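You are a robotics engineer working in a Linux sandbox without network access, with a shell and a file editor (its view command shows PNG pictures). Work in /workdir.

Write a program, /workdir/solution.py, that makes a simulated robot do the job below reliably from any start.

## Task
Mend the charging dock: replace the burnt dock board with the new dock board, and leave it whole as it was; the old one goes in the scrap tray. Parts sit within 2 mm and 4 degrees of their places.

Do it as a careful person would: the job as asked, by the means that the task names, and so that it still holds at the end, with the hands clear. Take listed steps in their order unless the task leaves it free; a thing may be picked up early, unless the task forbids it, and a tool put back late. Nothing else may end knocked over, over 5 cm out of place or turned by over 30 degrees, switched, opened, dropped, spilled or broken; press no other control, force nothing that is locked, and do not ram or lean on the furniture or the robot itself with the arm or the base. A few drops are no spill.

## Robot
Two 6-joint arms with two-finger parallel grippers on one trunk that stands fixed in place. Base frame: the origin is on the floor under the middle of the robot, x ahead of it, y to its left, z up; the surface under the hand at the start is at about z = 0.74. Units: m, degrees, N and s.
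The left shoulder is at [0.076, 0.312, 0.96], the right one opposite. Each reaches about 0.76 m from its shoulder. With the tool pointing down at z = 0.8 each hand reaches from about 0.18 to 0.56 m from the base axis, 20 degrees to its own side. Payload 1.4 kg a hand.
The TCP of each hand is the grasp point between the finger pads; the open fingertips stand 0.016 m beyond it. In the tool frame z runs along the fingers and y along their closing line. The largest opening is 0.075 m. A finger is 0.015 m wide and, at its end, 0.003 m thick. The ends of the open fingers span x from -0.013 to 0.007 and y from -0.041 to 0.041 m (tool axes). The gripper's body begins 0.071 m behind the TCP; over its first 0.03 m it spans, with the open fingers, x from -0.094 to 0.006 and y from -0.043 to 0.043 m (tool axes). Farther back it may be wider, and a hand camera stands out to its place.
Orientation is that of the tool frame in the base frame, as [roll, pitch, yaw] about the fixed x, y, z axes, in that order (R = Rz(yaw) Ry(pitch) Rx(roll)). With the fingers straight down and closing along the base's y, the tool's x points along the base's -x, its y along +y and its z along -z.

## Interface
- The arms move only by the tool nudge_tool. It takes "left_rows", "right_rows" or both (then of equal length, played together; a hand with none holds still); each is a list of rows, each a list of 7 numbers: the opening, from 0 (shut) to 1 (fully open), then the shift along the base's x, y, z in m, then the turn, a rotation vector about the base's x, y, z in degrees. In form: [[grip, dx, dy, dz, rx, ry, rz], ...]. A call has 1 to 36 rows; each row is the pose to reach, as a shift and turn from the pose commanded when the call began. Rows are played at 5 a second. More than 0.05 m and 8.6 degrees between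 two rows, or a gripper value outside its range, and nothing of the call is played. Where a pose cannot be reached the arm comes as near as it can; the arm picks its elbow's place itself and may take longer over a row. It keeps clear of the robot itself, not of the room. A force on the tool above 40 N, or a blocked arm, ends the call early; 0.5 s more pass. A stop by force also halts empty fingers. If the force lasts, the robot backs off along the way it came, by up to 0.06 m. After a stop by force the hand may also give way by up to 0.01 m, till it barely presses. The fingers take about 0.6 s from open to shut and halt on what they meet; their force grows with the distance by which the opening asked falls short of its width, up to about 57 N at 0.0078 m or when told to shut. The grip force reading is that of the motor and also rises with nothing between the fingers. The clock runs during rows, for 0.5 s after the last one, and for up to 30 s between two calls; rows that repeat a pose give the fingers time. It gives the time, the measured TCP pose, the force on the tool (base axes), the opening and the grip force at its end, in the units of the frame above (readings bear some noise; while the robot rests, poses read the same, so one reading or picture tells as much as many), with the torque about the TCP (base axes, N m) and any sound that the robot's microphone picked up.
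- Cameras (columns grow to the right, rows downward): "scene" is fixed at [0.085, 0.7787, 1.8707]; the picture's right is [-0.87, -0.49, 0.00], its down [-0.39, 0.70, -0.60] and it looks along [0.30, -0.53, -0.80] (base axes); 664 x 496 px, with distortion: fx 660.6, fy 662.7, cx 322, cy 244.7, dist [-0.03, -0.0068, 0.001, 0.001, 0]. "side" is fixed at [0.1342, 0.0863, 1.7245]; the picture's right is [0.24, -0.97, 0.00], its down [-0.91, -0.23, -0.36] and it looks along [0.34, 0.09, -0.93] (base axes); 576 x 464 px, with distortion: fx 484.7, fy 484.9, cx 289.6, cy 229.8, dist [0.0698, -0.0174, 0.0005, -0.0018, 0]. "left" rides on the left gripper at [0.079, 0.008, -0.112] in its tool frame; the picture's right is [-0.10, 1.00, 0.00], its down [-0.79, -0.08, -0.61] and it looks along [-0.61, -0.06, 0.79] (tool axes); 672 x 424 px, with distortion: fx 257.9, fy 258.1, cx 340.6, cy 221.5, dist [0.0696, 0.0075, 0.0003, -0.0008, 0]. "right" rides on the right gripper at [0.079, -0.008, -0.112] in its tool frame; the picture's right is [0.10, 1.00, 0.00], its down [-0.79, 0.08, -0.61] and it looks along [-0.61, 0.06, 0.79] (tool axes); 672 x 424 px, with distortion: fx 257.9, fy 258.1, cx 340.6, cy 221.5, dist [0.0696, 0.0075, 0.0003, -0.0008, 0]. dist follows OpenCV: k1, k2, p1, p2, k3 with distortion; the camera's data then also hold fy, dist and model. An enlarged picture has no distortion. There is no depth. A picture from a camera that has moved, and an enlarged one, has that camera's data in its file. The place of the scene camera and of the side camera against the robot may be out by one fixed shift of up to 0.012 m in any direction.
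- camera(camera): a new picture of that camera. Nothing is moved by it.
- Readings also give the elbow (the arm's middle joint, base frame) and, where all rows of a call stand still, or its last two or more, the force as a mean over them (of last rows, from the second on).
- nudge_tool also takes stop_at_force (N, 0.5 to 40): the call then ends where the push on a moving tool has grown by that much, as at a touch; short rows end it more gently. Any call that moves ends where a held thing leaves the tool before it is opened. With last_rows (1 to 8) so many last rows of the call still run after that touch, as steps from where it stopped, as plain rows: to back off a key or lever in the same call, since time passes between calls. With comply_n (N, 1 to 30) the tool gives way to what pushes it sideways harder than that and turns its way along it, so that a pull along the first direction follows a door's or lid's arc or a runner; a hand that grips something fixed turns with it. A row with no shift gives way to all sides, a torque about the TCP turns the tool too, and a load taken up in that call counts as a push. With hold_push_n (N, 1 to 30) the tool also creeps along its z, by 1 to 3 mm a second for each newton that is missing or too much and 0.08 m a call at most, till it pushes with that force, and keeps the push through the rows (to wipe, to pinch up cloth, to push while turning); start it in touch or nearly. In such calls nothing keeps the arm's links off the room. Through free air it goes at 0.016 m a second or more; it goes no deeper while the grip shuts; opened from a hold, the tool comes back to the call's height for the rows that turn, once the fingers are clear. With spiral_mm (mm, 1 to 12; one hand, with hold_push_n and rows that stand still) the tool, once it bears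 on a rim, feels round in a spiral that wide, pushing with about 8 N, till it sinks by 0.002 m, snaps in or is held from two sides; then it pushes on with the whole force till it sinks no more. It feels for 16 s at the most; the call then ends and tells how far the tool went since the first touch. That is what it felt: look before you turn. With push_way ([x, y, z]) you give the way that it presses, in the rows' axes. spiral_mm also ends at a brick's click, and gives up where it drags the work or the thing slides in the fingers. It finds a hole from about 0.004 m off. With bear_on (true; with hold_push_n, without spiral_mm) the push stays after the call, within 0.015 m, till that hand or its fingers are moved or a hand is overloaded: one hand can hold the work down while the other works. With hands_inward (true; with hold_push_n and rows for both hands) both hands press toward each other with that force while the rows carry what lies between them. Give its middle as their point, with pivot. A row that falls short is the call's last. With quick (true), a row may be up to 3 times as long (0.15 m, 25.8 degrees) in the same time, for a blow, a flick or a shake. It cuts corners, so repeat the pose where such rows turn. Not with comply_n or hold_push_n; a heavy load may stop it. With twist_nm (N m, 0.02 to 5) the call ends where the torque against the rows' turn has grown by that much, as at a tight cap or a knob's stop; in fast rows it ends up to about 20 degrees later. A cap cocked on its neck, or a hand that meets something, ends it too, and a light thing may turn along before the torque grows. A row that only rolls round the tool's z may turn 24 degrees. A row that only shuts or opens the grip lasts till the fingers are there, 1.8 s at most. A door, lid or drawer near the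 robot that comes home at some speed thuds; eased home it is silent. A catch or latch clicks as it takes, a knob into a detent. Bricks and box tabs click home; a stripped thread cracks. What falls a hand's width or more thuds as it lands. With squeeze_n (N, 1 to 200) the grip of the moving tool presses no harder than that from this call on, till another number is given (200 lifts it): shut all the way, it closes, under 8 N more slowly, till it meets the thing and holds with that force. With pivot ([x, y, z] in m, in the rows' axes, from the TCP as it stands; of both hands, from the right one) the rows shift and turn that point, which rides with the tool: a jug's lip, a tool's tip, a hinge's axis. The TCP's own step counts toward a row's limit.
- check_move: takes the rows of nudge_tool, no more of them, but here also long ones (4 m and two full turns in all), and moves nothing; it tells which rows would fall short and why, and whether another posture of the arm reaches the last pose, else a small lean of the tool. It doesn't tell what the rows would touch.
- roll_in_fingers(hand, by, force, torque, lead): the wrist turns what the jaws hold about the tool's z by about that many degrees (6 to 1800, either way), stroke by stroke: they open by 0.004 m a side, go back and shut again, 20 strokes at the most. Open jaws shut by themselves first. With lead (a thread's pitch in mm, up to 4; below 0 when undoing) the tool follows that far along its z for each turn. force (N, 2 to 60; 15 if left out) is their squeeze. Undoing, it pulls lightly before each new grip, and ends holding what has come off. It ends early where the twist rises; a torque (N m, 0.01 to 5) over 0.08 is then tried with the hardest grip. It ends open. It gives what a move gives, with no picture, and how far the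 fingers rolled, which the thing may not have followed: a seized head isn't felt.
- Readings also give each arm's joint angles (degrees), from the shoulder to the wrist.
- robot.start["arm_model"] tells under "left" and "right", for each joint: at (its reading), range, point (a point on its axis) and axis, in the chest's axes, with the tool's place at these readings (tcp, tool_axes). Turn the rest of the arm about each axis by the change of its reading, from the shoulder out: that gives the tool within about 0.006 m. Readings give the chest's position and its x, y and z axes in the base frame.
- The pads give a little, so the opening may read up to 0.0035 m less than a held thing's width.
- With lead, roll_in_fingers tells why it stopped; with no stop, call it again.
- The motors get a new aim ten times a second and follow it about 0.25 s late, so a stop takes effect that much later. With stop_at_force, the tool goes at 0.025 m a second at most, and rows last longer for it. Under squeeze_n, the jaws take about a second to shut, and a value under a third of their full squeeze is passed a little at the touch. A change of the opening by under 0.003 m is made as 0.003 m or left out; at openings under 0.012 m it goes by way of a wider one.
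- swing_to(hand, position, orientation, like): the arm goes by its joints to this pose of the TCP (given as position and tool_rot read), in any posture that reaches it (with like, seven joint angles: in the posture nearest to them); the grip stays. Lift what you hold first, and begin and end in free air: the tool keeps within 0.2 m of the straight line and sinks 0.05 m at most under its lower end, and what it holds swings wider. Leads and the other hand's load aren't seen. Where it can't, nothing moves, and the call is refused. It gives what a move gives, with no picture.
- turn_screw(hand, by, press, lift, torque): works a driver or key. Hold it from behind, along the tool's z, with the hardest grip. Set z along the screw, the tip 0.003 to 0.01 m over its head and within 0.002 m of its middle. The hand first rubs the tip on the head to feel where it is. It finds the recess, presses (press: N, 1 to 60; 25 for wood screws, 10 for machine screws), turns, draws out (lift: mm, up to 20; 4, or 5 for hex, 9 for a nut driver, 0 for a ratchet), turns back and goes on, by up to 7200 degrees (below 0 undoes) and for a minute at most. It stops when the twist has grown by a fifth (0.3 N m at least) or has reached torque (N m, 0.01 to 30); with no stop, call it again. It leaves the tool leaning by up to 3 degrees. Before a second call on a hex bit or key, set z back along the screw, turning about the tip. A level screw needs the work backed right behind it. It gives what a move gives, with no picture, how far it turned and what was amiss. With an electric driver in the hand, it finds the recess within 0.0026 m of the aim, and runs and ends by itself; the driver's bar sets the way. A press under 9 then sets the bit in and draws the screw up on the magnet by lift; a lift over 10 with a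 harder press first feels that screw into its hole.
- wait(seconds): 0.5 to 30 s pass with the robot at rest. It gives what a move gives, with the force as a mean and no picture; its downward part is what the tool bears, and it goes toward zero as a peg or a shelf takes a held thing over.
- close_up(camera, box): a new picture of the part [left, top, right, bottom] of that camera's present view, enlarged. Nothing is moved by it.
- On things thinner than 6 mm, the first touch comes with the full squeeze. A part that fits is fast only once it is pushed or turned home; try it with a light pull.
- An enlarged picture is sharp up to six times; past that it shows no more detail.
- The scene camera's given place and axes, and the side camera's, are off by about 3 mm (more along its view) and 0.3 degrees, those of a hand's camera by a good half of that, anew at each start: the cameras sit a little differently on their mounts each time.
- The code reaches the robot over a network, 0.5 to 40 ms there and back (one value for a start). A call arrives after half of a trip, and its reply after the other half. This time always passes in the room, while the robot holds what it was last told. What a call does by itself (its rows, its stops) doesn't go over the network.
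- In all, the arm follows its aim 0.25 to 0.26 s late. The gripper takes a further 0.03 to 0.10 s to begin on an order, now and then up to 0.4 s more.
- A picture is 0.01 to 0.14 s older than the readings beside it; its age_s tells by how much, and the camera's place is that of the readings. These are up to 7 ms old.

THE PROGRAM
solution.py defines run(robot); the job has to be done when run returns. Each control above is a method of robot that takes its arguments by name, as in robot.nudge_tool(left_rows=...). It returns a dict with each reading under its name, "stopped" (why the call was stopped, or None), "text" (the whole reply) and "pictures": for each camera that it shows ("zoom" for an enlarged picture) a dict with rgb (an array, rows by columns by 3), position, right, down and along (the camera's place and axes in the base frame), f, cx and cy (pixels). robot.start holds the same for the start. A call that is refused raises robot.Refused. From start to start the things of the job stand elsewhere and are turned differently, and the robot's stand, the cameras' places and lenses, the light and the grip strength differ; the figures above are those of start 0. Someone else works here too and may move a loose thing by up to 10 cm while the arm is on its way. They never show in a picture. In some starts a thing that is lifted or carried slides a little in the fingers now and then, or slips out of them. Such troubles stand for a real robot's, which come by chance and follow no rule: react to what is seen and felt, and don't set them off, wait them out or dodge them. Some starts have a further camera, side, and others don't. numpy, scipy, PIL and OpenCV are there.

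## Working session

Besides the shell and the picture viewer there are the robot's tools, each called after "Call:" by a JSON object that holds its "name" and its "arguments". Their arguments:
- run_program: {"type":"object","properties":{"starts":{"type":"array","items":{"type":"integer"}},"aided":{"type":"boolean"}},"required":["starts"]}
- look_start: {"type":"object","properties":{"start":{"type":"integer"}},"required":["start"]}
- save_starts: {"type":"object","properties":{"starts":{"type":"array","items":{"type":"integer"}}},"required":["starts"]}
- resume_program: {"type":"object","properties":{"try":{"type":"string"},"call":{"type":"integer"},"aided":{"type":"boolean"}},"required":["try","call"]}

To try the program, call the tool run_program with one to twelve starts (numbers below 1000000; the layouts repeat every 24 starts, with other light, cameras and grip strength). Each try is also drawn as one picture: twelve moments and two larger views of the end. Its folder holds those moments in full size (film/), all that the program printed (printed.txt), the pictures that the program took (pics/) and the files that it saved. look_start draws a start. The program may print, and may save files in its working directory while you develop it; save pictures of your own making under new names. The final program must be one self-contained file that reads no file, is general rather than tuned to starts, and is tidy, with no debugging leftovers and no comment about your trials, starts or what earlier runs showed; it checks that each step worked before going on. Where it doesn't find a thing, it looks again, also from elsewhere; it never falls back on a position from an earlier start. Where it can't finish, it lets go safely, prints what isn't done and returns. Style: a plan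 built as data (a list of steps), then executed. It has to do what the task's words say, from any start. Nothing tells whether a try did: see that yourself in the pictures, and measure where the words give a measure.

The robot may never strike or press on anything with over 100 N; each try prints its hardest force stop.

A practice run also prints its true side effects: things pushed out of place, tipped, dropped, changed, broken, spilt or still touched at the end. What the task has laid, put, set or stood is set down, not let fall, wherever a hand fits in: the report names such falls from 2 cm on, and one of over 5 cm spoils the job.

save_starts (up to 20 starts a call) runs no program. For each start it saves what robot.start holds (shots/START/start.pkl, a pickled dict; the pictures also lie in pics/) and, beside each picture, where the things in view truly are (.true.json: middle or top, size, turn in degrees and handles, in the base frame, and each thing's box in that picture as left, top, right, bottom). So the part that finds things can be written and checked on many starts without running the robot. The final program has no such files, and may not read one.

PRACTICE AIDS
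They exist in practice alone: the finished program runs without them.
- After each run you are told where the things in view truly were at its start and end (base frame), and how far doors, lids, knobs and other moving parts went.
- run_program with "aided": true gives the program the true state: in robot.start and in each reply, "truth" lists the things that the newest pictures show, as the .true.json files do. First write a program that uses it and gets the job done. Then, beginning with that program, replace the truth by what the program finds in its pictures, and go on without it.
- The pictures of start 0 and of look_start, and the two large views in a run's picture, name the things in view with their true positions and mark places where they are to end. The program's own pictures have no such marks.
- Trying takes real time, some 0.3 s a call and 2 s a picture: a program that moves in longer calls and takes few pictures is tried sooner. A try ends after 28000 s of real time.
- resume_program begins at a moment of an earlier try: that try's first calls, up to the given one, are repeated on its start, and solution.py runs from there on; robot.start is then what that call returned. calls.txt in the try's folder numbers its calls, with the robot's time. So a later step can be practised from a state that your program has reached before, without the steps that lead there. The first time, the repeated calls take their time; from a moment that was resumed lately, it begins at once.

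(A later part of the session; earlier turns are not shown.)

```bash
cd /workdir && cat src/p4* src/p5*
```

```text
# ---------------------------------------------------------------- what is believed about the world

LYING = spread((0, 0, 0.3), (0.25, 0.25, 0))


def given_pose(picture):
    axes = np.transpose([picture['right'], picture['down'], picture['along']])
    return pose(Rotation.from_matrix(axes).as_matrix(), picture['position'])


class World:
    """A Kalman filter over the arms' joint errors and the poses of cameras and things.

    Each camera and thing hangs on a parent: a hand, the dock's base, or None for the room.
    """
    JOINT_ERROR = np.radians([1.0, 1.0, 1.5, 3.0, 3.0, 3.0])
    JOINT_DRIFT = np.radians([0.3, 0.3, 0.4, 1.0, 0.8, 0.8])
    JOINT_JITTER = np.radians([0.06, 0.05, 0.06, 0.12, 0.1, 0.1])

    def __init__(self, start):
        self.arms = {hand: Arm(start, hand) for hand in HANDS}
        self.cameras = [name for name in ('side', 'scene') + HANDS if name in start['pictures']]
        names = list(HANDS) + [name + ' camera' for name in self.cameras] + list(DRAWINGS)
        self.block = {name: slice(6 * i, 6 * i + 6) for i, name in enumerate(names)}
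        self.P = np.zeros((6 * len(names),) * 2)
        self.value, self.parent, self.joints, self.opening = {}, {}, {}, {}
        self.read(start)
        for hand in HANDS:
            self.put(hand, None, np.zeros(6), np.diag(self.JOINT_ERROR ** 2))
        for name in self.cameras:
            T = given_pose(start['pictures'][name])
            if name in HANDS:
                self.put(name + ' camera', name, inv(read_pose(start, name)) @ T, spread(1.8, 0.25))
            else:
                self.put(name + ' camera', None, T, spread(7, 0.35))

    def read(self, readings):
        for hand, arm in self.arms.items():
            joints = arm.solve(read_pose(readings, hand))[0]
            way = np.abs(joints - self.joints.get(hand, joints)).sum() / DEG
            self.loosen(hand, np.diag(self.JOINT_DRIFT ** 2 * min(way / 100, 1) + self.JOINT_JITTER ** 2 * min(way / 2, 1)))
            self.joints[hand], self.opening[hand] = joints, max(readings[hand + '_grip_width'], 0.0)

    def put(self, name, parent, value, cov):
        own = self.block[name]
        self.P[own] = self.P[:, own] = 0
        self.parent[name], self.value[name], self.P[own, own] = parent, value, cov

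    def loosen(self, name, cov):
        self.P[self.block[name], self.block[name]] += cov

    def chain(self, name):
        return [name] + self.chain(self.parent[name]) if name else []

    def knows(self, name):
        return name is None or name in self.value and self.knows(self.parent[name])

    def things(self):
        return [name for name in DRAWINGS if self.knows(name)]

    def within(self, name):
        """The things that go along with this thing or hand, itself first if it is one."""
        found = [other for other in DRAWINGS if other in self.value and self.parent[other] == name]
        return [name] * (name in DRAWINGS) + [inner for other in found for inner in self.within(other)]

    def at(self, name, varied=None, change=None):
        if name is None:
            return np.eye(4)
        x = change if name == varied else np.zeros(6)
        if name in HANDS:
            return self.arms[name].forward(self.joints[name] + self.value[name] + x)
        return self.at(self.parent[name], varied, change) @ self.value[name] @ twist(x)

    def relative(self, a, b):
        """The pose of b in a's frame, and how it changes with the filter's state."""
        T, J = inv(self.at(a)) @ self.at(b), np.zeros((6, len(self.P)))
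        for name in set(self.chain(a)) ^ set(self.chain(b)):
            varied = inv(self.at(a, name, 1e-6 * np.eye(6))) @ self.at(b, name, 1e-6 * np.eye(6))
            J[:, self.block[name]] = between(T, varied).T / 1e-6
        return T, J

    def expect(self, a, b):
        T, J = self.relative(a, b)
        return T, J @ self.P @ J.T

    def measure(self, a, b, T, info, pull=np.zeros(6), floor=np.zeros((6, 6))):
        """Take in that b is at T in a's frame: `info` and `pull` give the measure's weight and slope, `floor` its least error."""
        soften = np.linalg.inv(np.eye(6) + info @ floor)
        info, pull, total = soften @ info, soften @ pull, np.zeros(len(self.P))
        for attempt in range(4):
            now, J = self.relative(a, b)
            S = J @ self.P @ J.T
            solver = np.linalg.inv(np.eye(6) + info @ S)
            force = solver @ (pull - info @ (between(T, now) - J @ total))
            surprise = force @ S @ force
            if attempt == 0 and surprise > 25:
                self.loosen(b, np.diag((S @ force) ** 2) + spread(0.5, 0.5))
                continue
            change, total = self.P @ J.T @ force - total, self.P @ J.T @ force
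            for name, value in self.value.items():
                x = change[self.block[name]]
                self.value[name] = value + x if name in HANDS else value @ twist(x)
        self.P -= self.P @ J.T @ solver @ info @ J @ self.P
        self.P = (self.P + self.P.T) / 2

    def hang(self, name, parent, cov):
        """Let the thing go along with another parent from now on."""
        T, J = self.relative(parent, name)
        change = np.eye(len(self.P))
        change[self.block[name]] = J
        self.P = change @ self.P @ change.T
        self.parent[name], self.value[name] = parent, T
        self.loosen(name, cov)

    def lay(self, name, height=TABLE):
        """Take in that the thing lies flat at this height."""
        T = self.at(name)
        self.measure(None, name, flat(T[0, 3], T[1, 3], heading(T), height), np.linalg.pinv(LYING))

    def misfit(self, name):
        """How a part lies off its seat, in the base's frame."""
        return between(self.at('base') @ shift(z=SEATS[name]), self.at(name))

    def members(self, name, without=()):
        return [(model(part), np.eye(4) if part == name else self.value[part]) for part in self.within(name) if part not in without]

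    def figure(self, name, masked=()):
        back, own = inv(self.at(name)), self.within(name) + list(masked)
        return Figure(self.members(name, masked), [(model(other), back @ self.at(other)) for other in self.things() if other not in own])

    def mask_robot(self, picture, camera):
        view = inv(self.at(camera + ' camera'))
        for hand, arm in self.arms.items():
            tool, pieces = view @ self.at(hand), hand_pieces(hand, self.opening[hand])
            for piece in pieces[:7] if hand == camera else pieces:
                picture.ignore(apply(tool, grown(piece, 1.2 * MM if hand == camera else 10 * MM)))
            if hand != camera:
                centres, radii = arm.balls(self.joints[hand] + self.value[hand])
                for centre, radius in zip(apply(view, centres), radii):
                    picture.ignore(grown(centre[None], radius + 12 * MM))


# ---------------------------------------------------------------- choosing grips, places and routes

RISE = 38 * MM
TIPS = cuboid((-4.5, 7), (0,), (16,)) * MM
BEAM = np.array([(-0.08, -0.45, TABLE), (0.165, 0.45, 0.86)])
BENCH = ((0.2, 0.8), (-0.45, 0.55))
Grip = namedtuple('Grip', 'hand pose width opening squeeze tilt cost')
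Pull = namedtuple('Pull', 'grip helper path cost')

# Where a thing is held (mm): y of the pads, height of the tips, closing direction (degrees), width, opening; and a cost.
TOWER = [(-4, 9, 90, 16, 32, 0), (-4, 9, 0, 10, 26, 0)]
BACK_REST = [(9.4, 36, 90, 55.6, 75, 0), (9.4, 41, 0, 10.2, 28, 2)]
TILTS = (-12, 0, 8, 16, 24, 32, 39, 45)
HOLDS = {'new board': (TOWER, TILTS, 35), 'burnt board': (TOWER, TILTS, 35), 'cover': (BACK_REST, TILTS, 200),
         'weight': ([(0, 1.8, 0, 42, 60, 0)], TILTS[:4], 200)}
# Where a part that has tipped over is held (mm): the point between the pads, closing direction, width, opening, squeeze (N).
BOARD_EDGES = [((0, a, 0.8), 90, 56, 74, 18) for a in (-12, 12)] + [((a, 0, 0.8), 0, 40, 58, 18) for a in (-17, 17)]
SIDE_HOLDS = {'cover': [((0, 9.4, z), way, width, opening, 200) for z in (34, 44) for way, width, opening in ((90, 55.6, 75), (0, 10.2, 28))],
              'new board': BOARD_EDGES, 'burnt board': BOARD_EDGES}


@lru_cache(None)
def grips(name):
    """All the ways to hold a thing. The whole dock is held by its cover."""
    if name == 'base':
        return [grip._replace(pose=shift(z=SEATS['cover']) @ grip.pose, cost=grip.cost + 0.003 * grip.tilt ** 2) for grip in grips('cover')]
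    holds, tilts, squeeze = HOLDS[name]
    found = []
    for hand, (y, height, way, width, opening, cost), flip, tilt in itertools.product(HANDS, holds, (0, 180), tilts):
        R = turn(Z, (way + flip) * DEG) @ DOWN @ turn(Y, -tilt * DEG)
        p = (np.array([0, y, 0]) - R @ (1, 0, 10)) * MM
        p[2] = height * MM - (TIPS @ R[2]).min()
        found.append(Grip(hand, pose(R, p), width * MM, opening * MM, squeeze, tilt, cost + 0.04 * abs(tilt)))
    return found


@lru_cache(None)
def side_grips(name):
    """The ways to hold a part that has tipped over."""
    found = []
    for hand, (point, way, width, opening, squeeze), flip, tilt in itertools.product(HANDS, SIDE_HOLDS[name], (0, 180), range(60, 301, 6)):
        R = turn(Z, (way + flip) * DEG) @ DOWN @ turn(Y, -tilt * DEG)
        T = pose(R, (point - R @ (1, 0, 11)) * MM)
        if abs(tilt - 180) > 50 and model(name).distance(apply(T, hand_cloud(hand, opening))).min() > 4 * MM:
            found.append(Grip(hand, T, width * MM, opening * MM, squeeze, 0, 0))
    return found


@lru_cache(None)
def pulls():
    """Ways, in the dock's frame, for one hand to hold the cover while the other bears on the plug.

    The helper's shut fingers lean in from the front and wedge between the plug's top and the cover's back rest.
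    """
    approach = np.array([(0, -60, 24), (0, -25, 13), (0, -9, 8), (0, -1, 5), (0, 0, 0)]) * MM
    found = []
    for grip in grips('base'):
        if grip.tilt > 8 or grip.pose[1, 0] > -0.5:
            continue
        helper = HANDS[grip.hand == 'left']
        holder = cKDTree(apply(grip.pose, hand_cloud(grip.hand, 55)))
        for lean, cant, yaw, flip in itertools.product((36, 42, 48), (-18, -9, 0, 9, 18), (-10, 0, 10), (0, 180)):
            R = turn(Z, yaw * DEG) @ turn(Y, cant * DEG) @ turn(X, lean * DEG) @ turn(Z, flip * DEG) @ DOWN
            end = cuboid((-4.5, 7), (-3, 3), (16,)) @ R.T
            edge = end[np.argsort(end @ R[:, 1] * R[2, 1])[:2]].mean(0)
            path = pose(R, np.array([-edge[0], 3.5 - end[:, 1].max(), 31.7 + 0.06 * abs(cant) + 0.07 * abs(yaw) - edge[2]]) * MM + approach)
            gap = holder.query(apply(path[2:], hand_cloud(helper, 0)))[0].min()
            if gap > 6 * MM:
                cost = grip.cost + 0.25 * max(0, 14 - gap / MM) + 0.04 * (lean - 36) + 0.03 * abs(cant) + 0.07 * abs(yaw)
                found.append(Pull(grip, helper, path, cost))
    return found


def cheapest(estimates, exact, most=150):
    """The option of least exact cost, as (cost, index, detail); an estimate never exceeds the exact cost."""
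    best = (np.inf, None, None)
    for i in np.argsort(estimates)[:most]:
        if estimates[i] >= best[0]:
            break
        costs = exact(i)
        if costs.min() < best[0]:
            best = (costs.min(), i, costs.argmin())
    return best


def cramped(room):
    """The cost of coming within so many degrees of a joint's limit."""
    return np.where(room > 4, 0.1 * np.maximum(20 - room, 0), np.inf)


def crowded(gap):
    return np.where(gap > 0, 0.2 * np.maximum(30 - gap / MM, 0) + 2 * np.maximum(7 - gap / MM, 0), np.inf)


def apart(one, other):
    """For two bodies, or stacks of them, the least distance between the arm of either and the whole of the other."""
    gaps = []
    for (P, radii), (Q, sizes) in ((one, other), (other, one)):
        gaps.append((norm(P[..., radii > 0, None, :] - Q[..., None, ::2, :]) - radii[radii > 0, None] - sizes[::2]).min((-1, -2)))
    return np.minimum(*gaps)


def remoteness(poses, T):
    return 7 * norm(poses[:, :3, 3] - T[:3, 3]) + 0.6 * np.abs(wrap(heading(poses) - heading(T)))


def refined(arm, keys, step, most_turn=5 * DEG):
    """Joint angles through these key ones, in small steps."""
    T = arm.forward(keys)
    moves = between(T[:-1], T[1:])
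    need = np.max([norm(moves[:, :3]) / step, norm(moves[:, 3:]) / most_turn, np.abs(np.diff(keys, axis=0)).max(1) / most_turn], 0)
    marks = np.r_[0, np.cumsum(need + 1e-6)]
    at = np.linspace(0, marks[-1], math.ceil(marks[-1]) + 1)
    return np.stack([np.interp(at, marks, joint) for joint in keys.T], 1)


class Planner:
    CELL = 0.005

    def __init__(self, world):
        self.world = world
        self.cells = np.stack(np.meshgrid(*(np.arange(low, high, self.CELL) for low, high in BENCH), [TABLE], indexing='ij'), -1)[:, :, 0]
        self.foreign = np.zeros(self.cells.shape[:2], bool)

    def room(self, hand, T):
        arm = self.world.arms[hand]
        q, room = arm.solve(T)
        return np.minimum(room, arm.room(q - self.world.value[hand]))

    def aim(self, hand, T, forces):
        """The joint angles that the arm is told, for its tool to press upward with these forces at a pose."""
        q = self.posture(hand, T)
        return q - self.world.value[hand] + self.world.arms[hand].give(q, forces[:, None] * Z)

    def posture(self, hand, T):
        """True joint angles for a pose, kept within the limits."""
        arm = self.world.arms[hand]
        low, high = arm.limits.T + self.world.value[hand]
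        return np.clip(arm.solve(T)[0], low + 2 * DEG, high - 2 * DEG)

    def body(self, hand, q=None, opening=None):
        """Points and radii of a hand and its arm: as it stands with its load, or empty with these joints and opening."""
        world, load = self.world, []
        q = world.joints[hand] + world.value[hand] if q is None else q
        if opening is None:
            opening = world.opening[hand]
            load = [apply(inv(world.at(hand)) @ world.at(name), model(name).cloud) for name in world.within(hand)]
        cloud = np.vstack([hand_cloud(hand, 5 * round(opening / MM / 5))] + load)
        centres, radii = world.arms[hand].balls(q)
        P = np.concatenate([apply(world.arms[hand].forward(q), cloud), centres[..., 5:, :]], -2)
        return P, np.r_[np.zeros(len(cloud)), radii[5:]]

    def gaps(self, body, skip=(), other=None, floor=20 * MM):
        """For each posture of a body, its least distance from the things, the room and another body."""
        P, radii = body
        gap = np.minimum(P[..., 2] - TABLE + floor, norm(np.maximum(np.maximum(BEAM[0] - P, P - BEAM[1]), 0)))
        for name in self.world.things():
            if name not in skip:
                gap = np.minimum(gap, model(name).distance(apply(inv(self.world.at(name)), P), 0.04 + 0.04 * (name == 'leaflet')))
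        if other:
            Q, sizes = other
            gap = np.minimum(gap, cKDTree(Q[sizes == 0]).query(P, distance_upper_bound=0.08)[0])
            for centre, size in zip(Q[sizes > 0], sizes[sizes > 0]):
                gap = np.minimum(gap, norm(P - centre) - size + 10 * MM)
        return (gap - radii).min(-1)

    def route(self, hand, goal):
        """True joint angles along a free way to a pose: up, across and down, and low if a thing is carried."""
        world, arm = self.world, self.world.arms[hand]
        start, end = world.joints[hand] + world.value[hand], self.posture(hand, goal)
        A, M, B = arm.forward(np.array([start, (start + end) / 2, end]))
        across, load = unit(np.cross(Z, B[:3, 3] - A[:3, 3])), world.within(hand)
        options = []
        for level, side in itertools.product((0, 0.07, 0.09, 0.11, 0.13, 0.16, 0.2, 0.25), np.arange(-4, 5) * 0.045):
            a, b = (shift(z=max(TABLE + level - T[2, 3], 0)) @ T for T in (A, B))
            vias = np.array([a, pose(M[:3, :3], (a[:3, 3] + b[:3, 3]) / 2 + side * across), b])
            length = norm(np.diff([T[:3, 3] for T in (A, *vias, B)], axis=0)).sum()
            options.append((length + 3 * level * bool(load), vias))
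        other, best = self.body(HANDS[hand == 'left']), (np.inf, None, None)
        for cost, vias in sorted(options, key=lambda option: option[0]):
            if cost < best[0]:
                path = refined(arm, np.vstack([start, self.posture(hand, vias), end]), 0.02)
                gap = self.gaps(self.body(hand, path), load, other, 5 * MM)
                way = np.r_[0, np.cumsum(norm(np.diff(arm.forward(path)[:, :3, 3], axis=0)))]
                need = np.minimum(25 * MM, np.minimum(gap[0] + 0.3 * way, gap[-1] + 0.3 * (way[-1] - way)))
                lack = max((need - gap).max() - 2 * MM, 0)
                best = min(best, (cost + 80 * lack, lack, path), key=lambda option: option[0])
        if best[1] > 14 * MM:
            raise Mishap(f'the {hand} hand has no free way')
        return best[2][1:]

    def reach_costs(self, ways, poses):
        """What it costs the arms to hold a thing at each pose in each way, and a little above."""
        costs = np.full((len(poses), len(ways)), np.inf)
        for i, grip in enumerate(ways):
            T, corners = poses @ grip.pose, np.vstack(hand_pieces(grip.hand, grip.opening))
            clear = (T[:, 2, :3] @ corners.T + T[:, 2, 3:] - TABLE + 0.12 * corners[:, 2]).min(1) > 0
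            T = T[clear]
            lean = np.maximum(np.arccos(np.clip(-T[:, 2, 2], -1, 1)) / DEG - 46, 0)
            costs[clear, i] = 0.3 * lean + cramped(np.minimum(self.room(grip.hand, T), self.room(grip.hand, raised(T, RISE))))
        return costs

    def with_crowding(self, costs, ways, place, skip):
        """Add to the ways' costs what it costs to get the hand in among the other things."""
        costs = costs.copy()
        for i in np.flatnonzero(np.isfinite(costs)):
            hand = ways[i].hand
            costs[i] += crowded(self.gaps(self.body(hand, self.posture(hand, place @ ways[i].pose), ways[i].opening), skip))
        return costs

    def free_spots(self, name, area=((0.26, 0.6), (-0.25, 0.5)), yaws=np.arange(12) * math.pi / 6, step=0.02, tipped=(0, 0)):
        """Poses on the table where the thing has room, and what each costs for being near other things."""
        def cell(P):
            index = ((P[..., :2] - self.cells[0, 0, :2]) / self.CELL).round().astype(int)
            return tuple(np.moveaxis(np.clip(index, 0, np.array(self.foreign.shape) - 1), -1, 0))

        world, taken = self.world, self.foreign.astype(np.uint8)
        for other in set(world.things()) - set(world.within(name)):
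            outline = np.stack(cell(apply(world.at(other), model(other).corners))[::-1], 1)
            cv2.fillConvexPoly(taken, cv2.convexHull(outline.astype(np.int32)), 1)
        distance = cv2.distanceTransform(1 - taken, cv2.DIST_L2, 5) * self.CELL
        x, y, yaw = (a.ravel() for a in np.meshgrid(*(np.arange(low, high, step) for low, high in area), yaws))
        poses, lying = flat(x, y, yaw), attitude(name, tipped)
        gap = distance[cell(apply(poses, sparse(apply(lying, model(name).cloud) * (1, 1, 0), 0.015)))].min(1)
        return poses[gap > 0.02] @ lying, 70 * np.maximum(0.08 - gap[gap > 0.02], 0)

    def tipping(self, name):
        """How a part has tipped over, as it lies or as it was picked up; (0, 0) if it has not."""
        world = self.world
        up = -world.value[name][2, :3] if world.parent[name] in HANDS else world.at(name)[2, :3]
        if up[2] > math.cos(53 * DEG):
            return 0, 0
        return max(TIPPED.get(name, [(0, 0)]), key=lambda degrees: attitude(name, degrees)[2, :3] @ up)

    def righted(self, name):
        """Poses on the table from which a tipped part settles on its foot, and their costs."""
        poses, prices = [], []
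        for share in np.linspace(0.05, 0.3 if name == 'cover' else 0.4, 4):
            spots, fees = self.free_spots(name, step=0.04, tipped=share * np.array(self.tipping(name)))
            poses.append(spots)
            prices.append(fees + 20 * share + 7 * norm(spots[:, :3, 3] - self.world.at(name)[:3, 3]))
        return np.concatenate(poses), np.concatenate(prices)

    def leg(self, name, goals, prices, seat=None):
        """How to move a thing towards the best goal: a grip, whether it gets there, and the goal or a place on the way."""
        world = self.world
        here, own, tipped = world.at(name), world.within(name), self.tipping(name)
        ways = list(side_grips(name) if any(tipped) else grips(name))
        skip_here, skip_there = (own + world.within('base') * (parent == 'base') for parent in (world.parent[name], seat))
        if world.parent[name] in HANDS:
            hand = world.parent[name]
            nearest = min((g for g in ways if g.hand == hand), key=lambda g: norm(between(g.pose, inv(world.value[name]))))
            ways.append(nearest._replace(pose=inv(world.value[name])))
            first = np.r_[np.full(len(ways) - 1, np.inf), 0]
        else:
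            first = self.with_crowding(self.reach_costs(ways, here[None])[0], ways, here, skip_here)
        if not np.isfinite(first).any():
            raise Mishap(f'no hand can get at the {name}')
        own_cost, tilt = np.array([(grip.cost, grip.tilt) for grip in ways]).T
        strain = 0.012 * tilt ** 2
        first += own_cost + strain * (world.parent[name] == 'base')
        last = self.reach_costs(ways, goals) + prices[:, None] + strain * (seat == 'base')
        direct, goal, way = cheapest((first + last).min(1), lambda i: self.with_crowding(first + last[i], ways, goals[i], skip_there))
        relay = 5.0
        if direct < first.min() + last.min() + relay:
            return ways[way], True, goals[goal]
        last = own_cost + np.min([self.with_crowding(last[i], ways, goals[i], skip_there) for i in np.argsort(last.min(1))[:12]], 0)
        spots, fees = self.free_spots(name, tipped=tipped)
        target = goals[np.argmin(prices), :3, 3]
        fees = 0.5 * fees + 3 * (norm(spots[:, :3, 3] - here[:3, 3]) + 2 * norm(spots[:, :3, 3] - target))
        between_costs, far = self.reach_costs(ways, spots), 40.0

        def by_way_of(i):
            costs = self.with_crowding(between_costs[i] + np.where(np.isfinite(np.minimum(first, last)), 0, np.inf), ways, spots[i], own)
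            return first + costs + fees[i] + min((costs + last).min(), far)

        estimates = (first + between_costs).min(1) + fees + np.minimum((between_costs + last).min(1), far)
        total, spot, first_way = cheapest(estimates, by_way_of, 80)
        if direct <= total + relay and goal is not None:
            return ways[way], True, goals[goal]
        if spot is None:
            raise Mishap(f'there is no place to take the {name} to')
        return ways[first_way], False, spots[spot]

    def pull_estimates(self, docks):
        """What each way to pull the cover costs the arms at each pose of the dock."""
        ways, held = pulls(), {}
        costs = np.zeros((len(docks), len(ways)))
        for i, way in enumerate(ways):
            key = way.grip.hand, way.grip.tilt
            if key not in held:
                held[key] = self.reach_costs([way.grip], docks)[:, 0]
            costs[:, i] = way.cost + held[key] + cramped(self.room(way.helper, docks[:, None] @ way.path[::2]).min(1) - 3)
        return costs

    def best_pull(self, dock, estimates, most=12):
        """The cost and the way of the best pull at a pose of the dock."""
        def exact(i):
            way, skip = pulls()[i], self.world.within('base')
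            hand, grip, path = way.grip.hand, dock @ way.grip.pose, dock @ way.path[::2]
            holder = self.body(hand, self.posture(hand, grip), way.grip.opening)
            helper = self.body(way.helper, self.posture(way.helper, path), 0.0)
            among = crowded(self.gaps(holder, skip)) + crowded(self.gaps(helper, skip).min()) + crowded(apart(holder, helper).min())
            aims = self.aim(hand, grip, np.array([0, 9, 18])), self.aim(way.helper, path[-1], np.array([-2, -11, -20]))
            close = apart(self.body(hand, aims[0], way.grip.opening), self.body(way.helper, aims[1], 0.0)).min()
            weak = self.world.arms[hand].room(aims[0][-1]), self.world.arms[way.helper].room(aims[1][-1])
            return np.array([estimates[i] + among + 0.4 * max(32 - close / MM, 0) + 0.3 * np.maximum(6 - np.array(weak), 0).sum()])

        cost, i, _ = cheapest(estimates, exact, most)
        return cost, None if i is None else pulls()[i]

    def work_places(self):
        """Poses of the dock where the cover can be pulled and each part seated, with their costs; the present one first."""
        here = self.world.at('base')
        docks, prices = self.free_spots('base', ((0.34, 0.5), (-0.2, 0.3)), np.radians(np.arange(-180, 1, 15)), 0.03)
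        docks = np.concatenate([here[None], docks])
        prices = np.r_[0, 0.5 * prices] + remoteness(docks, here)
        for part in ('new board', 'weight', 'cover'):
            strain = [grip.cost + 0.012 * grip.tilt ** 2 for grip in grips(part)]
            prices += (self.reach_costs(grips(part), docks @ shift(z=SEATS[part])) + strain).min(1)
        estimates = self.pull_estimates(docks)
        order = np.r_[0, 1 + np.argsort((prices + estimates.min(1))[1:])]
        keep, costs = [], []
        for i in order[:250]:
            if len(keep) < 25 or min(costs) > prices[i] + estimates[i].min():
                keep.append(i)
                costs.append(prices[i] + self.best_pull(docks[i], estimates[i], 6)[0])
        return docks[keep], np.array(costs)
```

```bash
cd /workdir && cat src/p6*
```

```text
# ---------------------------------------------------------------- moving and looking

ROUGH = ('leaflet', 'stamp', 'rest', 'tray')
PARK = {hand: pose(turn(Z, -25 * DEG * side) @ DOWN, (0.25, 0.33 * side, 0.97)) for hand, side in zip(HANDS, (1, -1))}
LOOKOUTS = [{hand: pose(turn(Z, yaw * DEG * side) @ turn(Y, -lean * DEG) @ DOWN, (x, y * side, 0.95))
             for hand, side in zip(HANDS, (1, -1))}
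            for x, y, yaw, lean in ((0.4, 0.2, -20, 5), (0.42, 0.33, 10, 10), (0.36, 0.14, -50, 0))]


class Rig:
    """The robot as it moves and looks, keeping the world's model up to date."""
    PLAY = np.radians([0.14, 0.33, 0.24, 0.21, 0.22, 0.17])

    def __init__(self, robot):
        self.robot, self.world = robot, World(robot.start)
        self.planner = Planner(self.world)
        self.lenses = {name: Picture(robot.start['pictures'][name]) for name in self.world.cameras}
        self.tables = {name: picture.table for name, picture in self.lenses.items()}
        self.readings, self.heard, self.doubted, self.latched = robot.start, '', set(), True
        self.grip = {hand: min(self.world.opening[hand] / OPEN, 1.0) for hand in HANDS}
        self.load = dict.fromkeys(HANDS, 0.0)
        self.lead, self.slack = ({hand: np.zeros(6) for hand in HANDS} for _ in range(2))

    def note(self, reply):
        if 'left_position' in reply:
            self.readings = reply
            self.world.read(reply)
        self.heard += ' '.join(line for line in reply.get('text', '').splitlines() if 'heard' in line)
        return reply

    def drive(self, paths, push=None, step=0.02):
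        """Move hands through true joint angles. The aim leads the soft joints by their friction, load and push (N, down).

        Without a push, the hand is taken to be in free air, and what it falls short by is learnt.
        """
        world, aims, sides = self.world, {}, {}
        before = dict(world.joints)
        for hand, path in paths.items():
            arm, path = world.arms[hand], np.vstack([before[hand], path - world.value[hand]])
            side = [self.slack[hand]]
            for change in np.diff(path, axis=0):
                side.append(np.clip(side[-1] + change / (0.12 * DEG), -1, 1))
            force = Z * (self.load[hand] - (push or {}).get(hand, 0))
            keys = np.clip(path + arm.give(path, force) + self.PLAY * side, arm.limits[:, 0] + DEG, arm.limits[:, 1] - DEG)
            keys[0] = before[hand] + self.lead[hand]
            aims[hand], sides[hand] = refined(arm, keys, step, min(5, 300 * step) * DEG), side[-1]
        count = max(map(len, aims.values()))
        for first in range(0, count - 1, 24):
            rows = {}
            for hand, aim in aims.items():
                T = world.arms[hand].forward(aim[np.minimum(np.arange(first, min(first + 25, count)), len(aim) - 1)])
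                turns = rotvec(T[1:, :3, :3] @ T[0, :3, :3].T) / DEG
                rows[hand + '_rows'] = np.c_[np.full(len(turns), self.grip[hand]), T[1:, :3, 3] - T[0, :3, 3], turns].tolist()
            reply = self.note(self.robot.nudge_tool(**rows))
            if reply['stopped']:
                break
        trouble = reply['stopped'] and f"a move was stopped ({reply['stopped']})"
        for hand, aim in aims.items():
            arm, q = world.arms[hand], world.joints[hand]
            self.lead[hand], self.slack[hand] = aim[-1] - q, sides[hand]
            spare = self.lead[hand] - arm.give(q, Z * self.load[hand])
            if reply['stopped']:
                self.lead[hand] -= spare
            elif push is None and norm(self.force(hand)) > 9:
                trouble = f'the {hand} hand has met something'
            elif push is None:
                moved = np.abs(q - before[hand]) > 0.2 * DEG
                self.slack[hand] = np.where(moved, sides[hand], np.clip(spare / self.PLAY, -1, 1))
                error = spare - self.PLAY * self.slack[hand]
                self.lead[hand] -= np.clip(np.abs(error).max() / (1.5 * DEG), 0.5, 1) * error
        if trouble:
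            raise Mishap(trouble)

    def force(self, hand):
        """The force on a hand, apart from its load."""
        return self.readings[hand + '_wrist_force'] + Z * self.load[hand]

    def line(self, hand, goal, count=3):
        here = self.world.at(hand)
        return self.planner.posture(hand, here @ twist(np.arange(1, count + 1)[:, None] / count * between(here, goal)))

    def settle(self, hand, goal, tolerance=1.2 * MM, tries=3, step=0.008):
        """Go straight to a near pose, and correct till the hand is there."""
        for _ in range(tries):
            self.drive({hand: self.line(hand, goal)}, step=step)
            error = between(self.world.at(hand), goal)
            if norm(error[:3]) < tolerance and norm(error[3:]) < tolerance / 0.08:
                break

    def bear(self, pushes, goals=None):
        """Let hands push down (N; up if below 0) from the height they have; at these poses, or where they are."""
        paths = {}
        for hand in pushes:
            T = np.array(goals[hand] if goals else self.world.at(hand))
            T[2, 3] = self.world.at(hand)[2, 3]
            paths[hand] = self.planner.posture(hand, T[None])
        self.drive(paths, pushes, step=0.006)

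    def travel(self, hand, goal):
        self.drive({hand: self.planner.route(hand, goal)}, step=0.02 if self.world.within(hand) else 0.03)

    def fingers(self, hand, opening, squeeze=200):
        self.grip[hand] = opening / OPEN
        self.note(self.robot.nudge_tool(**{hand + '_rows': [[self.grip[hand], 0, 0, 0, 0, 0, 0]] * 3}, squeeze_n=squeeze))

    def park(self, hand, goal=None):
        goal = PARK[hand] if goal is None else goal
        if norm(between(self.world.at(hand), goal)) > 0.12 or norm(between(self.world.at(hand), goal)[:3]) > 0.03:
            self.travel(hand, goal)

    def picture(self, camera, points=None):
        """A new picture with the robot masked; enlarged, if points (in the camera's frame) are to fill it."""
        if points is None:
            reply = self.robot.camera(camera=camera)
        else:
            lens = self.lenses[camera]
            uv = np.clip(lens.project(points), 0, lens.size)
            half = lens.size * np.clip(0.55 * (np.ptp(uv, axis=0) / lens.size).max(), 0.08, 0.5)
            middle = np.clip((uv.min(0) + uv.max(0)) / 2, half, lens.size - half)
            reply = self.robot.close_up(camera=camera, box=np.r_[middle - half, middle + half].tolist())
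        picture = Picture(self.note(reply)['pictures'][camera if points is None else 'zoom'], self.tables[camera])
        self.world.mask_robot(picture, camera)
        return picture

    def enlarge(self, camera, *names):
        points = []
        for name in names:
            T, cov = self.world.expect(camera + ' camera', name)
            steps = 2.5 * np.linalg.cholesky(cov + spread(1, 1)).T
            points.append(apply(T @ twist(np.vstack([steps, -steps])), Figure(self.world.members(name)).corners).reshape(-1, 3))
        return self.picture(camera, np.vstack(points))

    def accept(self, camera, name, fit):
        """Take a fit into the world's model, if it is good enough; less will do where the thing was expected."""
        world, eye = self.world, eye_of(fit.pose)
        if name in ROUGH:
            good, floor = fit.colour > 0.55, spread(1.5, 1.5)
            if fit.quality < 0.5:
                fit = fit._replace(info=np.linalg.inv(spread((4, 4, 8), (6, 6, 4))), pull=np.zeros(6))
        else:
            guess, corners = world.expect(camera + ' camera', name)[0], model(name).corners
            expected = camera in HANDS and norm(apply(guess, corners) - apply(fit.pose, corners)).mean() < 8 * MM
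            good = fit.quality > (0.31 if expected and fit.share > 0.4 else 0.42)
            floor = spread(0.2, 0.25) if fit.share > 0.3 and fit.quality > 0.38 else spread(0.5, 0.7)
        if good:
            floor[:3, :3] += np.outer(eye, eye) * (0.01 * norm(eye)) ** 2
            world.measure(camera + ' camera', name, fit.pose, fit.info, fit.pull, floor)
            self.doubted.discard(name)
            if name == 'base' and world.parent[name] is None:
                world.lay(name)
        return good

    def look(self, camera, *names):
        """Measure things that are about where they are believed to be; return those that should show and do not.

        What is held, and a part that is measured by itself, is masked while the rest is measured.
        """
        world, whole, unseen = self.world, self.enlarge(camera, *names), []
        for name in names:
            masked = [other for other in world.things() if other not in world.chain(name)
                      and (other in names and world.parent[other] == name or world.chain(other)[-1] in set(HANDS) - set(world.chain(name)))]
            picture, figure = self.hide_things(whole, camera, masked, 0.8 * MM), world.figure(name, masked)
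            guess, cov = world.expect(camera + ' camera', name)
            fit = locate(picture, figure, guess, cov)
            hidden = bool(masked) and fit.share < 0.4
            if fit.quality < 0.57 and not hidden:
                slip = spread((6, 6, 1), (1.5, 1.5, 6)) if world.parent[name] is None else spread(3.5, 5)
                wider = locate(picture, figure, guess, cov + slip)
                if wider.quality > fit.quality + 0.07 and wider.share > 0.7 * fit.share:
                    world.loosen(name, slip)
                    fit = wider
            if not self.accept(camera, name, fit) and not hidden:
                unseen.append(name)
        return unseen

    def watch(self, camera, *names, also=()):
        """Look at things that have to be seen, and at others that need not."""
        unseen = [name for name in self.look(camera, *names, *also) if name in names]
        if unseen:
            self.doubted.update(unseen)
            raise Mishap(f'the {unseen[0]} is not seen where it should be')

    def calibrate(self, hand):
        """Find how the hand's camera sits from where it sees the fingertips."""
        T, cov = self.world.expect(hand + ' camera', hand)
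        edges, info = fingertip_shape(self.world.opening[hand]), np.linalg.inv(cov)
        picture = self.picture(hand, apply(T, grown(edges[0], 0.01)))
        picture.mask[1:-1, 1:-1] = 0
        starts = T @ shift(*(2 * MM * np.vstack([np.zeros(3), np.eye(3), -np.eye(3)])).T)
        fit = max((picture.match(edges, start, T, info, (3, 2, 1.4, 1, 0.7, 0.5, 0.3, 0.3)) for start in starts), key=lambda f: f.quality)
        if fit.quality > 0.55:
            self.world.measure(hand + ' camera', hand, fit.pose, fit.info, fit.pull, spread(0.3, 0.3))

    def hide_things(self, picture, camera, names, margin=4 * MM):
        picture = copy.copy(picture)
        picture.mask, view = picture.mask.copy(), inv(self.world.at(camera + ' camera'))
        for name in names:
            for solid in model(name).solids:
                picture.ignore(apply(view @ self.world.at(name), grown(solid.corners, 20 * MM if name == 'leaflet' else margin)))
        return picture

    def is_gone(self, name, pictures):
        """Whether the pictures show that a thing is not at its believed place."""
        scores = []
        for camera, picture in pictures.items():
            T, cov = self.world.expect(camera + ' camera', name)
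            whole, spots = Figure(self.world.members(name)).spots(eye_of(T), 2000), self.world.figure(name).spots(eye_of(T), 2000)
            if (picture.mask[picture.pixels(picture.project(apply(T, spots[0])))] == 0).sum() > 0.6 * len(whole[0]):
                near, score = colour_fit(picture, self.world.figure(name).spots(eye_of(T)), T, cov + spread(1, 1), 120)
                scores.append(score)
        return max(scores, default=1) < 0.55

    def likely_places(self, name, pictures):
        """Where the colours of the wide pictures fit a thing, the likeliest first: a camera and poses for each place."""
        world, area, yaws = self.world, BENCH, np.arange(16) * math.pi / 8
        if name == 'leaflet':
            area, yaws = ((0.65, 1.0), BENCH[1]), np.radians(np.arange(-120, -59, 10))
        astray = name in SEATS and world.knows(name)
        grounds = {'rest', 'tray'} if 'board' in name else set()
        others = set(world.things()) - set(world.within(name)) - grounds - self.doubted - set(world.within('base') * astray)
        found, places = [], []
        for camera, picture in pictures.items():
            picture = self.hide_things(picture, camera, others)
            for tipped in ((0, 0),) + TIPPED.get(name, ()) * astray:
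                lying = attitude(name, tipped)
                figure = Figure([(shape, lying @ T) for shape, T in world.members(name)])
                found += [(score - 0.1 * (camera in HANDS), camera, T, lying)
                          for score, T in sweep(picture, world.at(camera + ' camera'), figure, area, yaws)]
        turns = flat(0, 0, np.radians([0] if name in ROUGH else np.arange(0, 360, 45 if grounds else 180)), 3 * MM * bool(grounds))
        for score, camera, T, lying in sorted(found, key=lambda item: -item[0]):
            poses = list(T @ (turns if tilt_of(lying) == 0 else turns[::2]) @ lying)
            same = [place for place in places if place[0] == camera and norm(place[1][0][:3, 3] - poses[0][:3, 3]) < 0.045]
            if score > 0.42:
                same[0][1].extend(poses) if same else places.append((camera, poses))
        return places[:4]

    def askew(self, name, near, count=24):
        """Poses round a place in which a part rests aslant on what is there."""
        world, shape, random = self.world, model(name), np.random.default_rng(0)
        poses = near @ twist(random.normal(size=(8 * count, 6)) @ np.sqrt(spread((9, 9, 0), (14, 11, 14))))
        poses[:, 2, 3] += TABLE - apply(poses, shape.hull)[..., 2].min(1)
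        for _ in range(16):
            P = apply(poses, shape.cloud)
            for other in set(world.things()) - set(world.within(name)):
                sunk = model(other).distance(apply(inv(world.at(other)), P), MM).min(1) < -0.5 * MM
                poses[sunk, 2, 3] += 2 * MM
        return list(poses[np.argsort(apply(poses, shape.cloud)[..., 2].mean(1))[:2 * count:2]])

    def examine(self, camera, name, guesses):
        """Try guesses at a thing's pose on an enlarged picture: the best one's merit, pose, covariance and fit."""
        world, before, best = self.world, copy.deepcopy(self.world), (0, None, None, None)
        corners = np.vstack([apply(T, Figure(world.members(name)).corners) for T in guesses])
        picture = self.picture(camera, apply(inv(world.at(camera + ' camera')), grown(corners, 15 * MM)))
        cov = spread((9, 9, 4), (8, 8, 10)) if name in SEATS else LYING + spread((10, 10, 0), (0, 0, 10))
        for T in guesses:
            world.put(name, None, T, cov)
            fit = locate(picture, world.figure(name), *world.expect(camera + ' camera', name))
            kept = 0.03 * math.cos(heading(T) - heading(before.at(name))) if before.knows(name) else 0
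            if fit.colour > 0.4 and fit.share > 0.15 and (fit.colour > 0.55 if name in ROUGH else fit.quality > 0.42):
                best = max(best, (fit.quality + 0.5 * fit.colour + kept, T, cov, fit), key=lambda item: item[0])
        world.P, world.value, world.parent = before.P, before.value, before.parent
        return best

    def find(self, name, pictures, bar=0.0):
        """Search the wide pictures for a thing, and make sure of it in enlarged ones. A part may have fallen on something."""
        world, best = self.world, (bar, None)
        for camera, guesses in self.likely_places(name, pictures):
            if name in SEATS and world.knows(name):
                P = apply(guesses[0], model(name).cloud)
                under = [other for other in set(world.things()) - set(world.within(name))
                         if model(other).distance(apply(inv(world.at(other)), P)).min() < 4 * MM]
                if 'base' in under:
                    guesses = guesses + [world.at('base') @ flat(0, 0, yaw, SEATS[name]) for yaw in (0, math.pi)]
                if under:
                    guesses = guesses + self.askew(name, flat(*guesses[0][:2, 3], heading(world.at(name))))
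            best = max(best, (*self.examine(camera, name, guesses), camera), key=lambda item: item[0])
            if best[1] is not None and (name in ROUGH or best[0] > 1.05):
                break
        if best[1] is None:
            return False
        _, T, cov, fit, camera = best
        world.put(name, None, T, cov)
        self.accept(camera, name, fit)
        if name in SEATS and world.knows('base') and norm(world.misfit(name)[:2]) < 0.03 and tilt_of(world.at(name)) < 50 * DEG:
            world.hang(name, 'base', spread(0, 0))
        return True

    def survey(self, needed=()):
        """Check where the loose things lie, and search for those that are missing; from elsewhere, too, if they are needed."""
        world = self.world
        pictures = {camera: self.picture(camera) for camera in world.cameras if camera not in HANDS}
        loose = [name for name in DRAWINGS if world.parent.get(name) is None
                 or name in self.doubted and world.parent[name] in ('base', 'tray') and not self.latched]
        missing = [name for name in loose if name in self.doubted or not world.knows(name) or self.is_gone(name, pictures)]
        self.doubted.update(missing)
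        missing = [name for name in missing if not self.find(name, pictures, 0.95 * (name in SEATS))]
        for lookout, bar in zip([None, PARK] + LOOKOUTS, (0.95, 0.9, 0.9, 0.8, 0)):
            if not set(missing) & set(needed):
                break
            for hand in HANDS:
                if lookout and not world.within(hand):
                    self.park(hand, lookout[hand])
            pictures = {camera: self.picture(camera) for camera in (world.cameras if lookout else HANDS)} | ({} if lookout else pictures)
            missing = [name for name in missing if not self.find(name, pictures, bar * (name in SEATS))]
        self.doubted -= set(missing) - set(needed)
        self.mark_foreign(pictures, [name for name in missing if world.knows(name)])
        return missing

    def mark_foreign(self, pictures, missing):
        """Note the parts of the table that are taken by something unknown, or where a missing thing may be hidden."""
        cells = self.planner.cells
        seen = bare = near = np.zeros_like(self.planner.foreign)
        for camera in set(pictures) - set(HANDS):
            picture = self.hide_things(pictures[camera], camera, set(self.world.things()) - set(missing))
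            at = picture.pixels(picture.project(apply(inv(self.world.at(camera + ' camera')), cells)))
            seen, bare = seen | (picture.mask[at] == 0), bare | (picture.likeness((MATERIAL['table'],))[at] > 0.2)
        for name in missing:
            near = near | (norm(cells - self.world.at(name)[:3, 3]) < 0.15)
        taken = ((seen | near) & ~bare).astype(np.uint8)
        self.planner.foreign = cv2.morphologyEx(taken, cv2.MORPH_OPEN, np.ones((4, 4), np.uint8)) > 0
```

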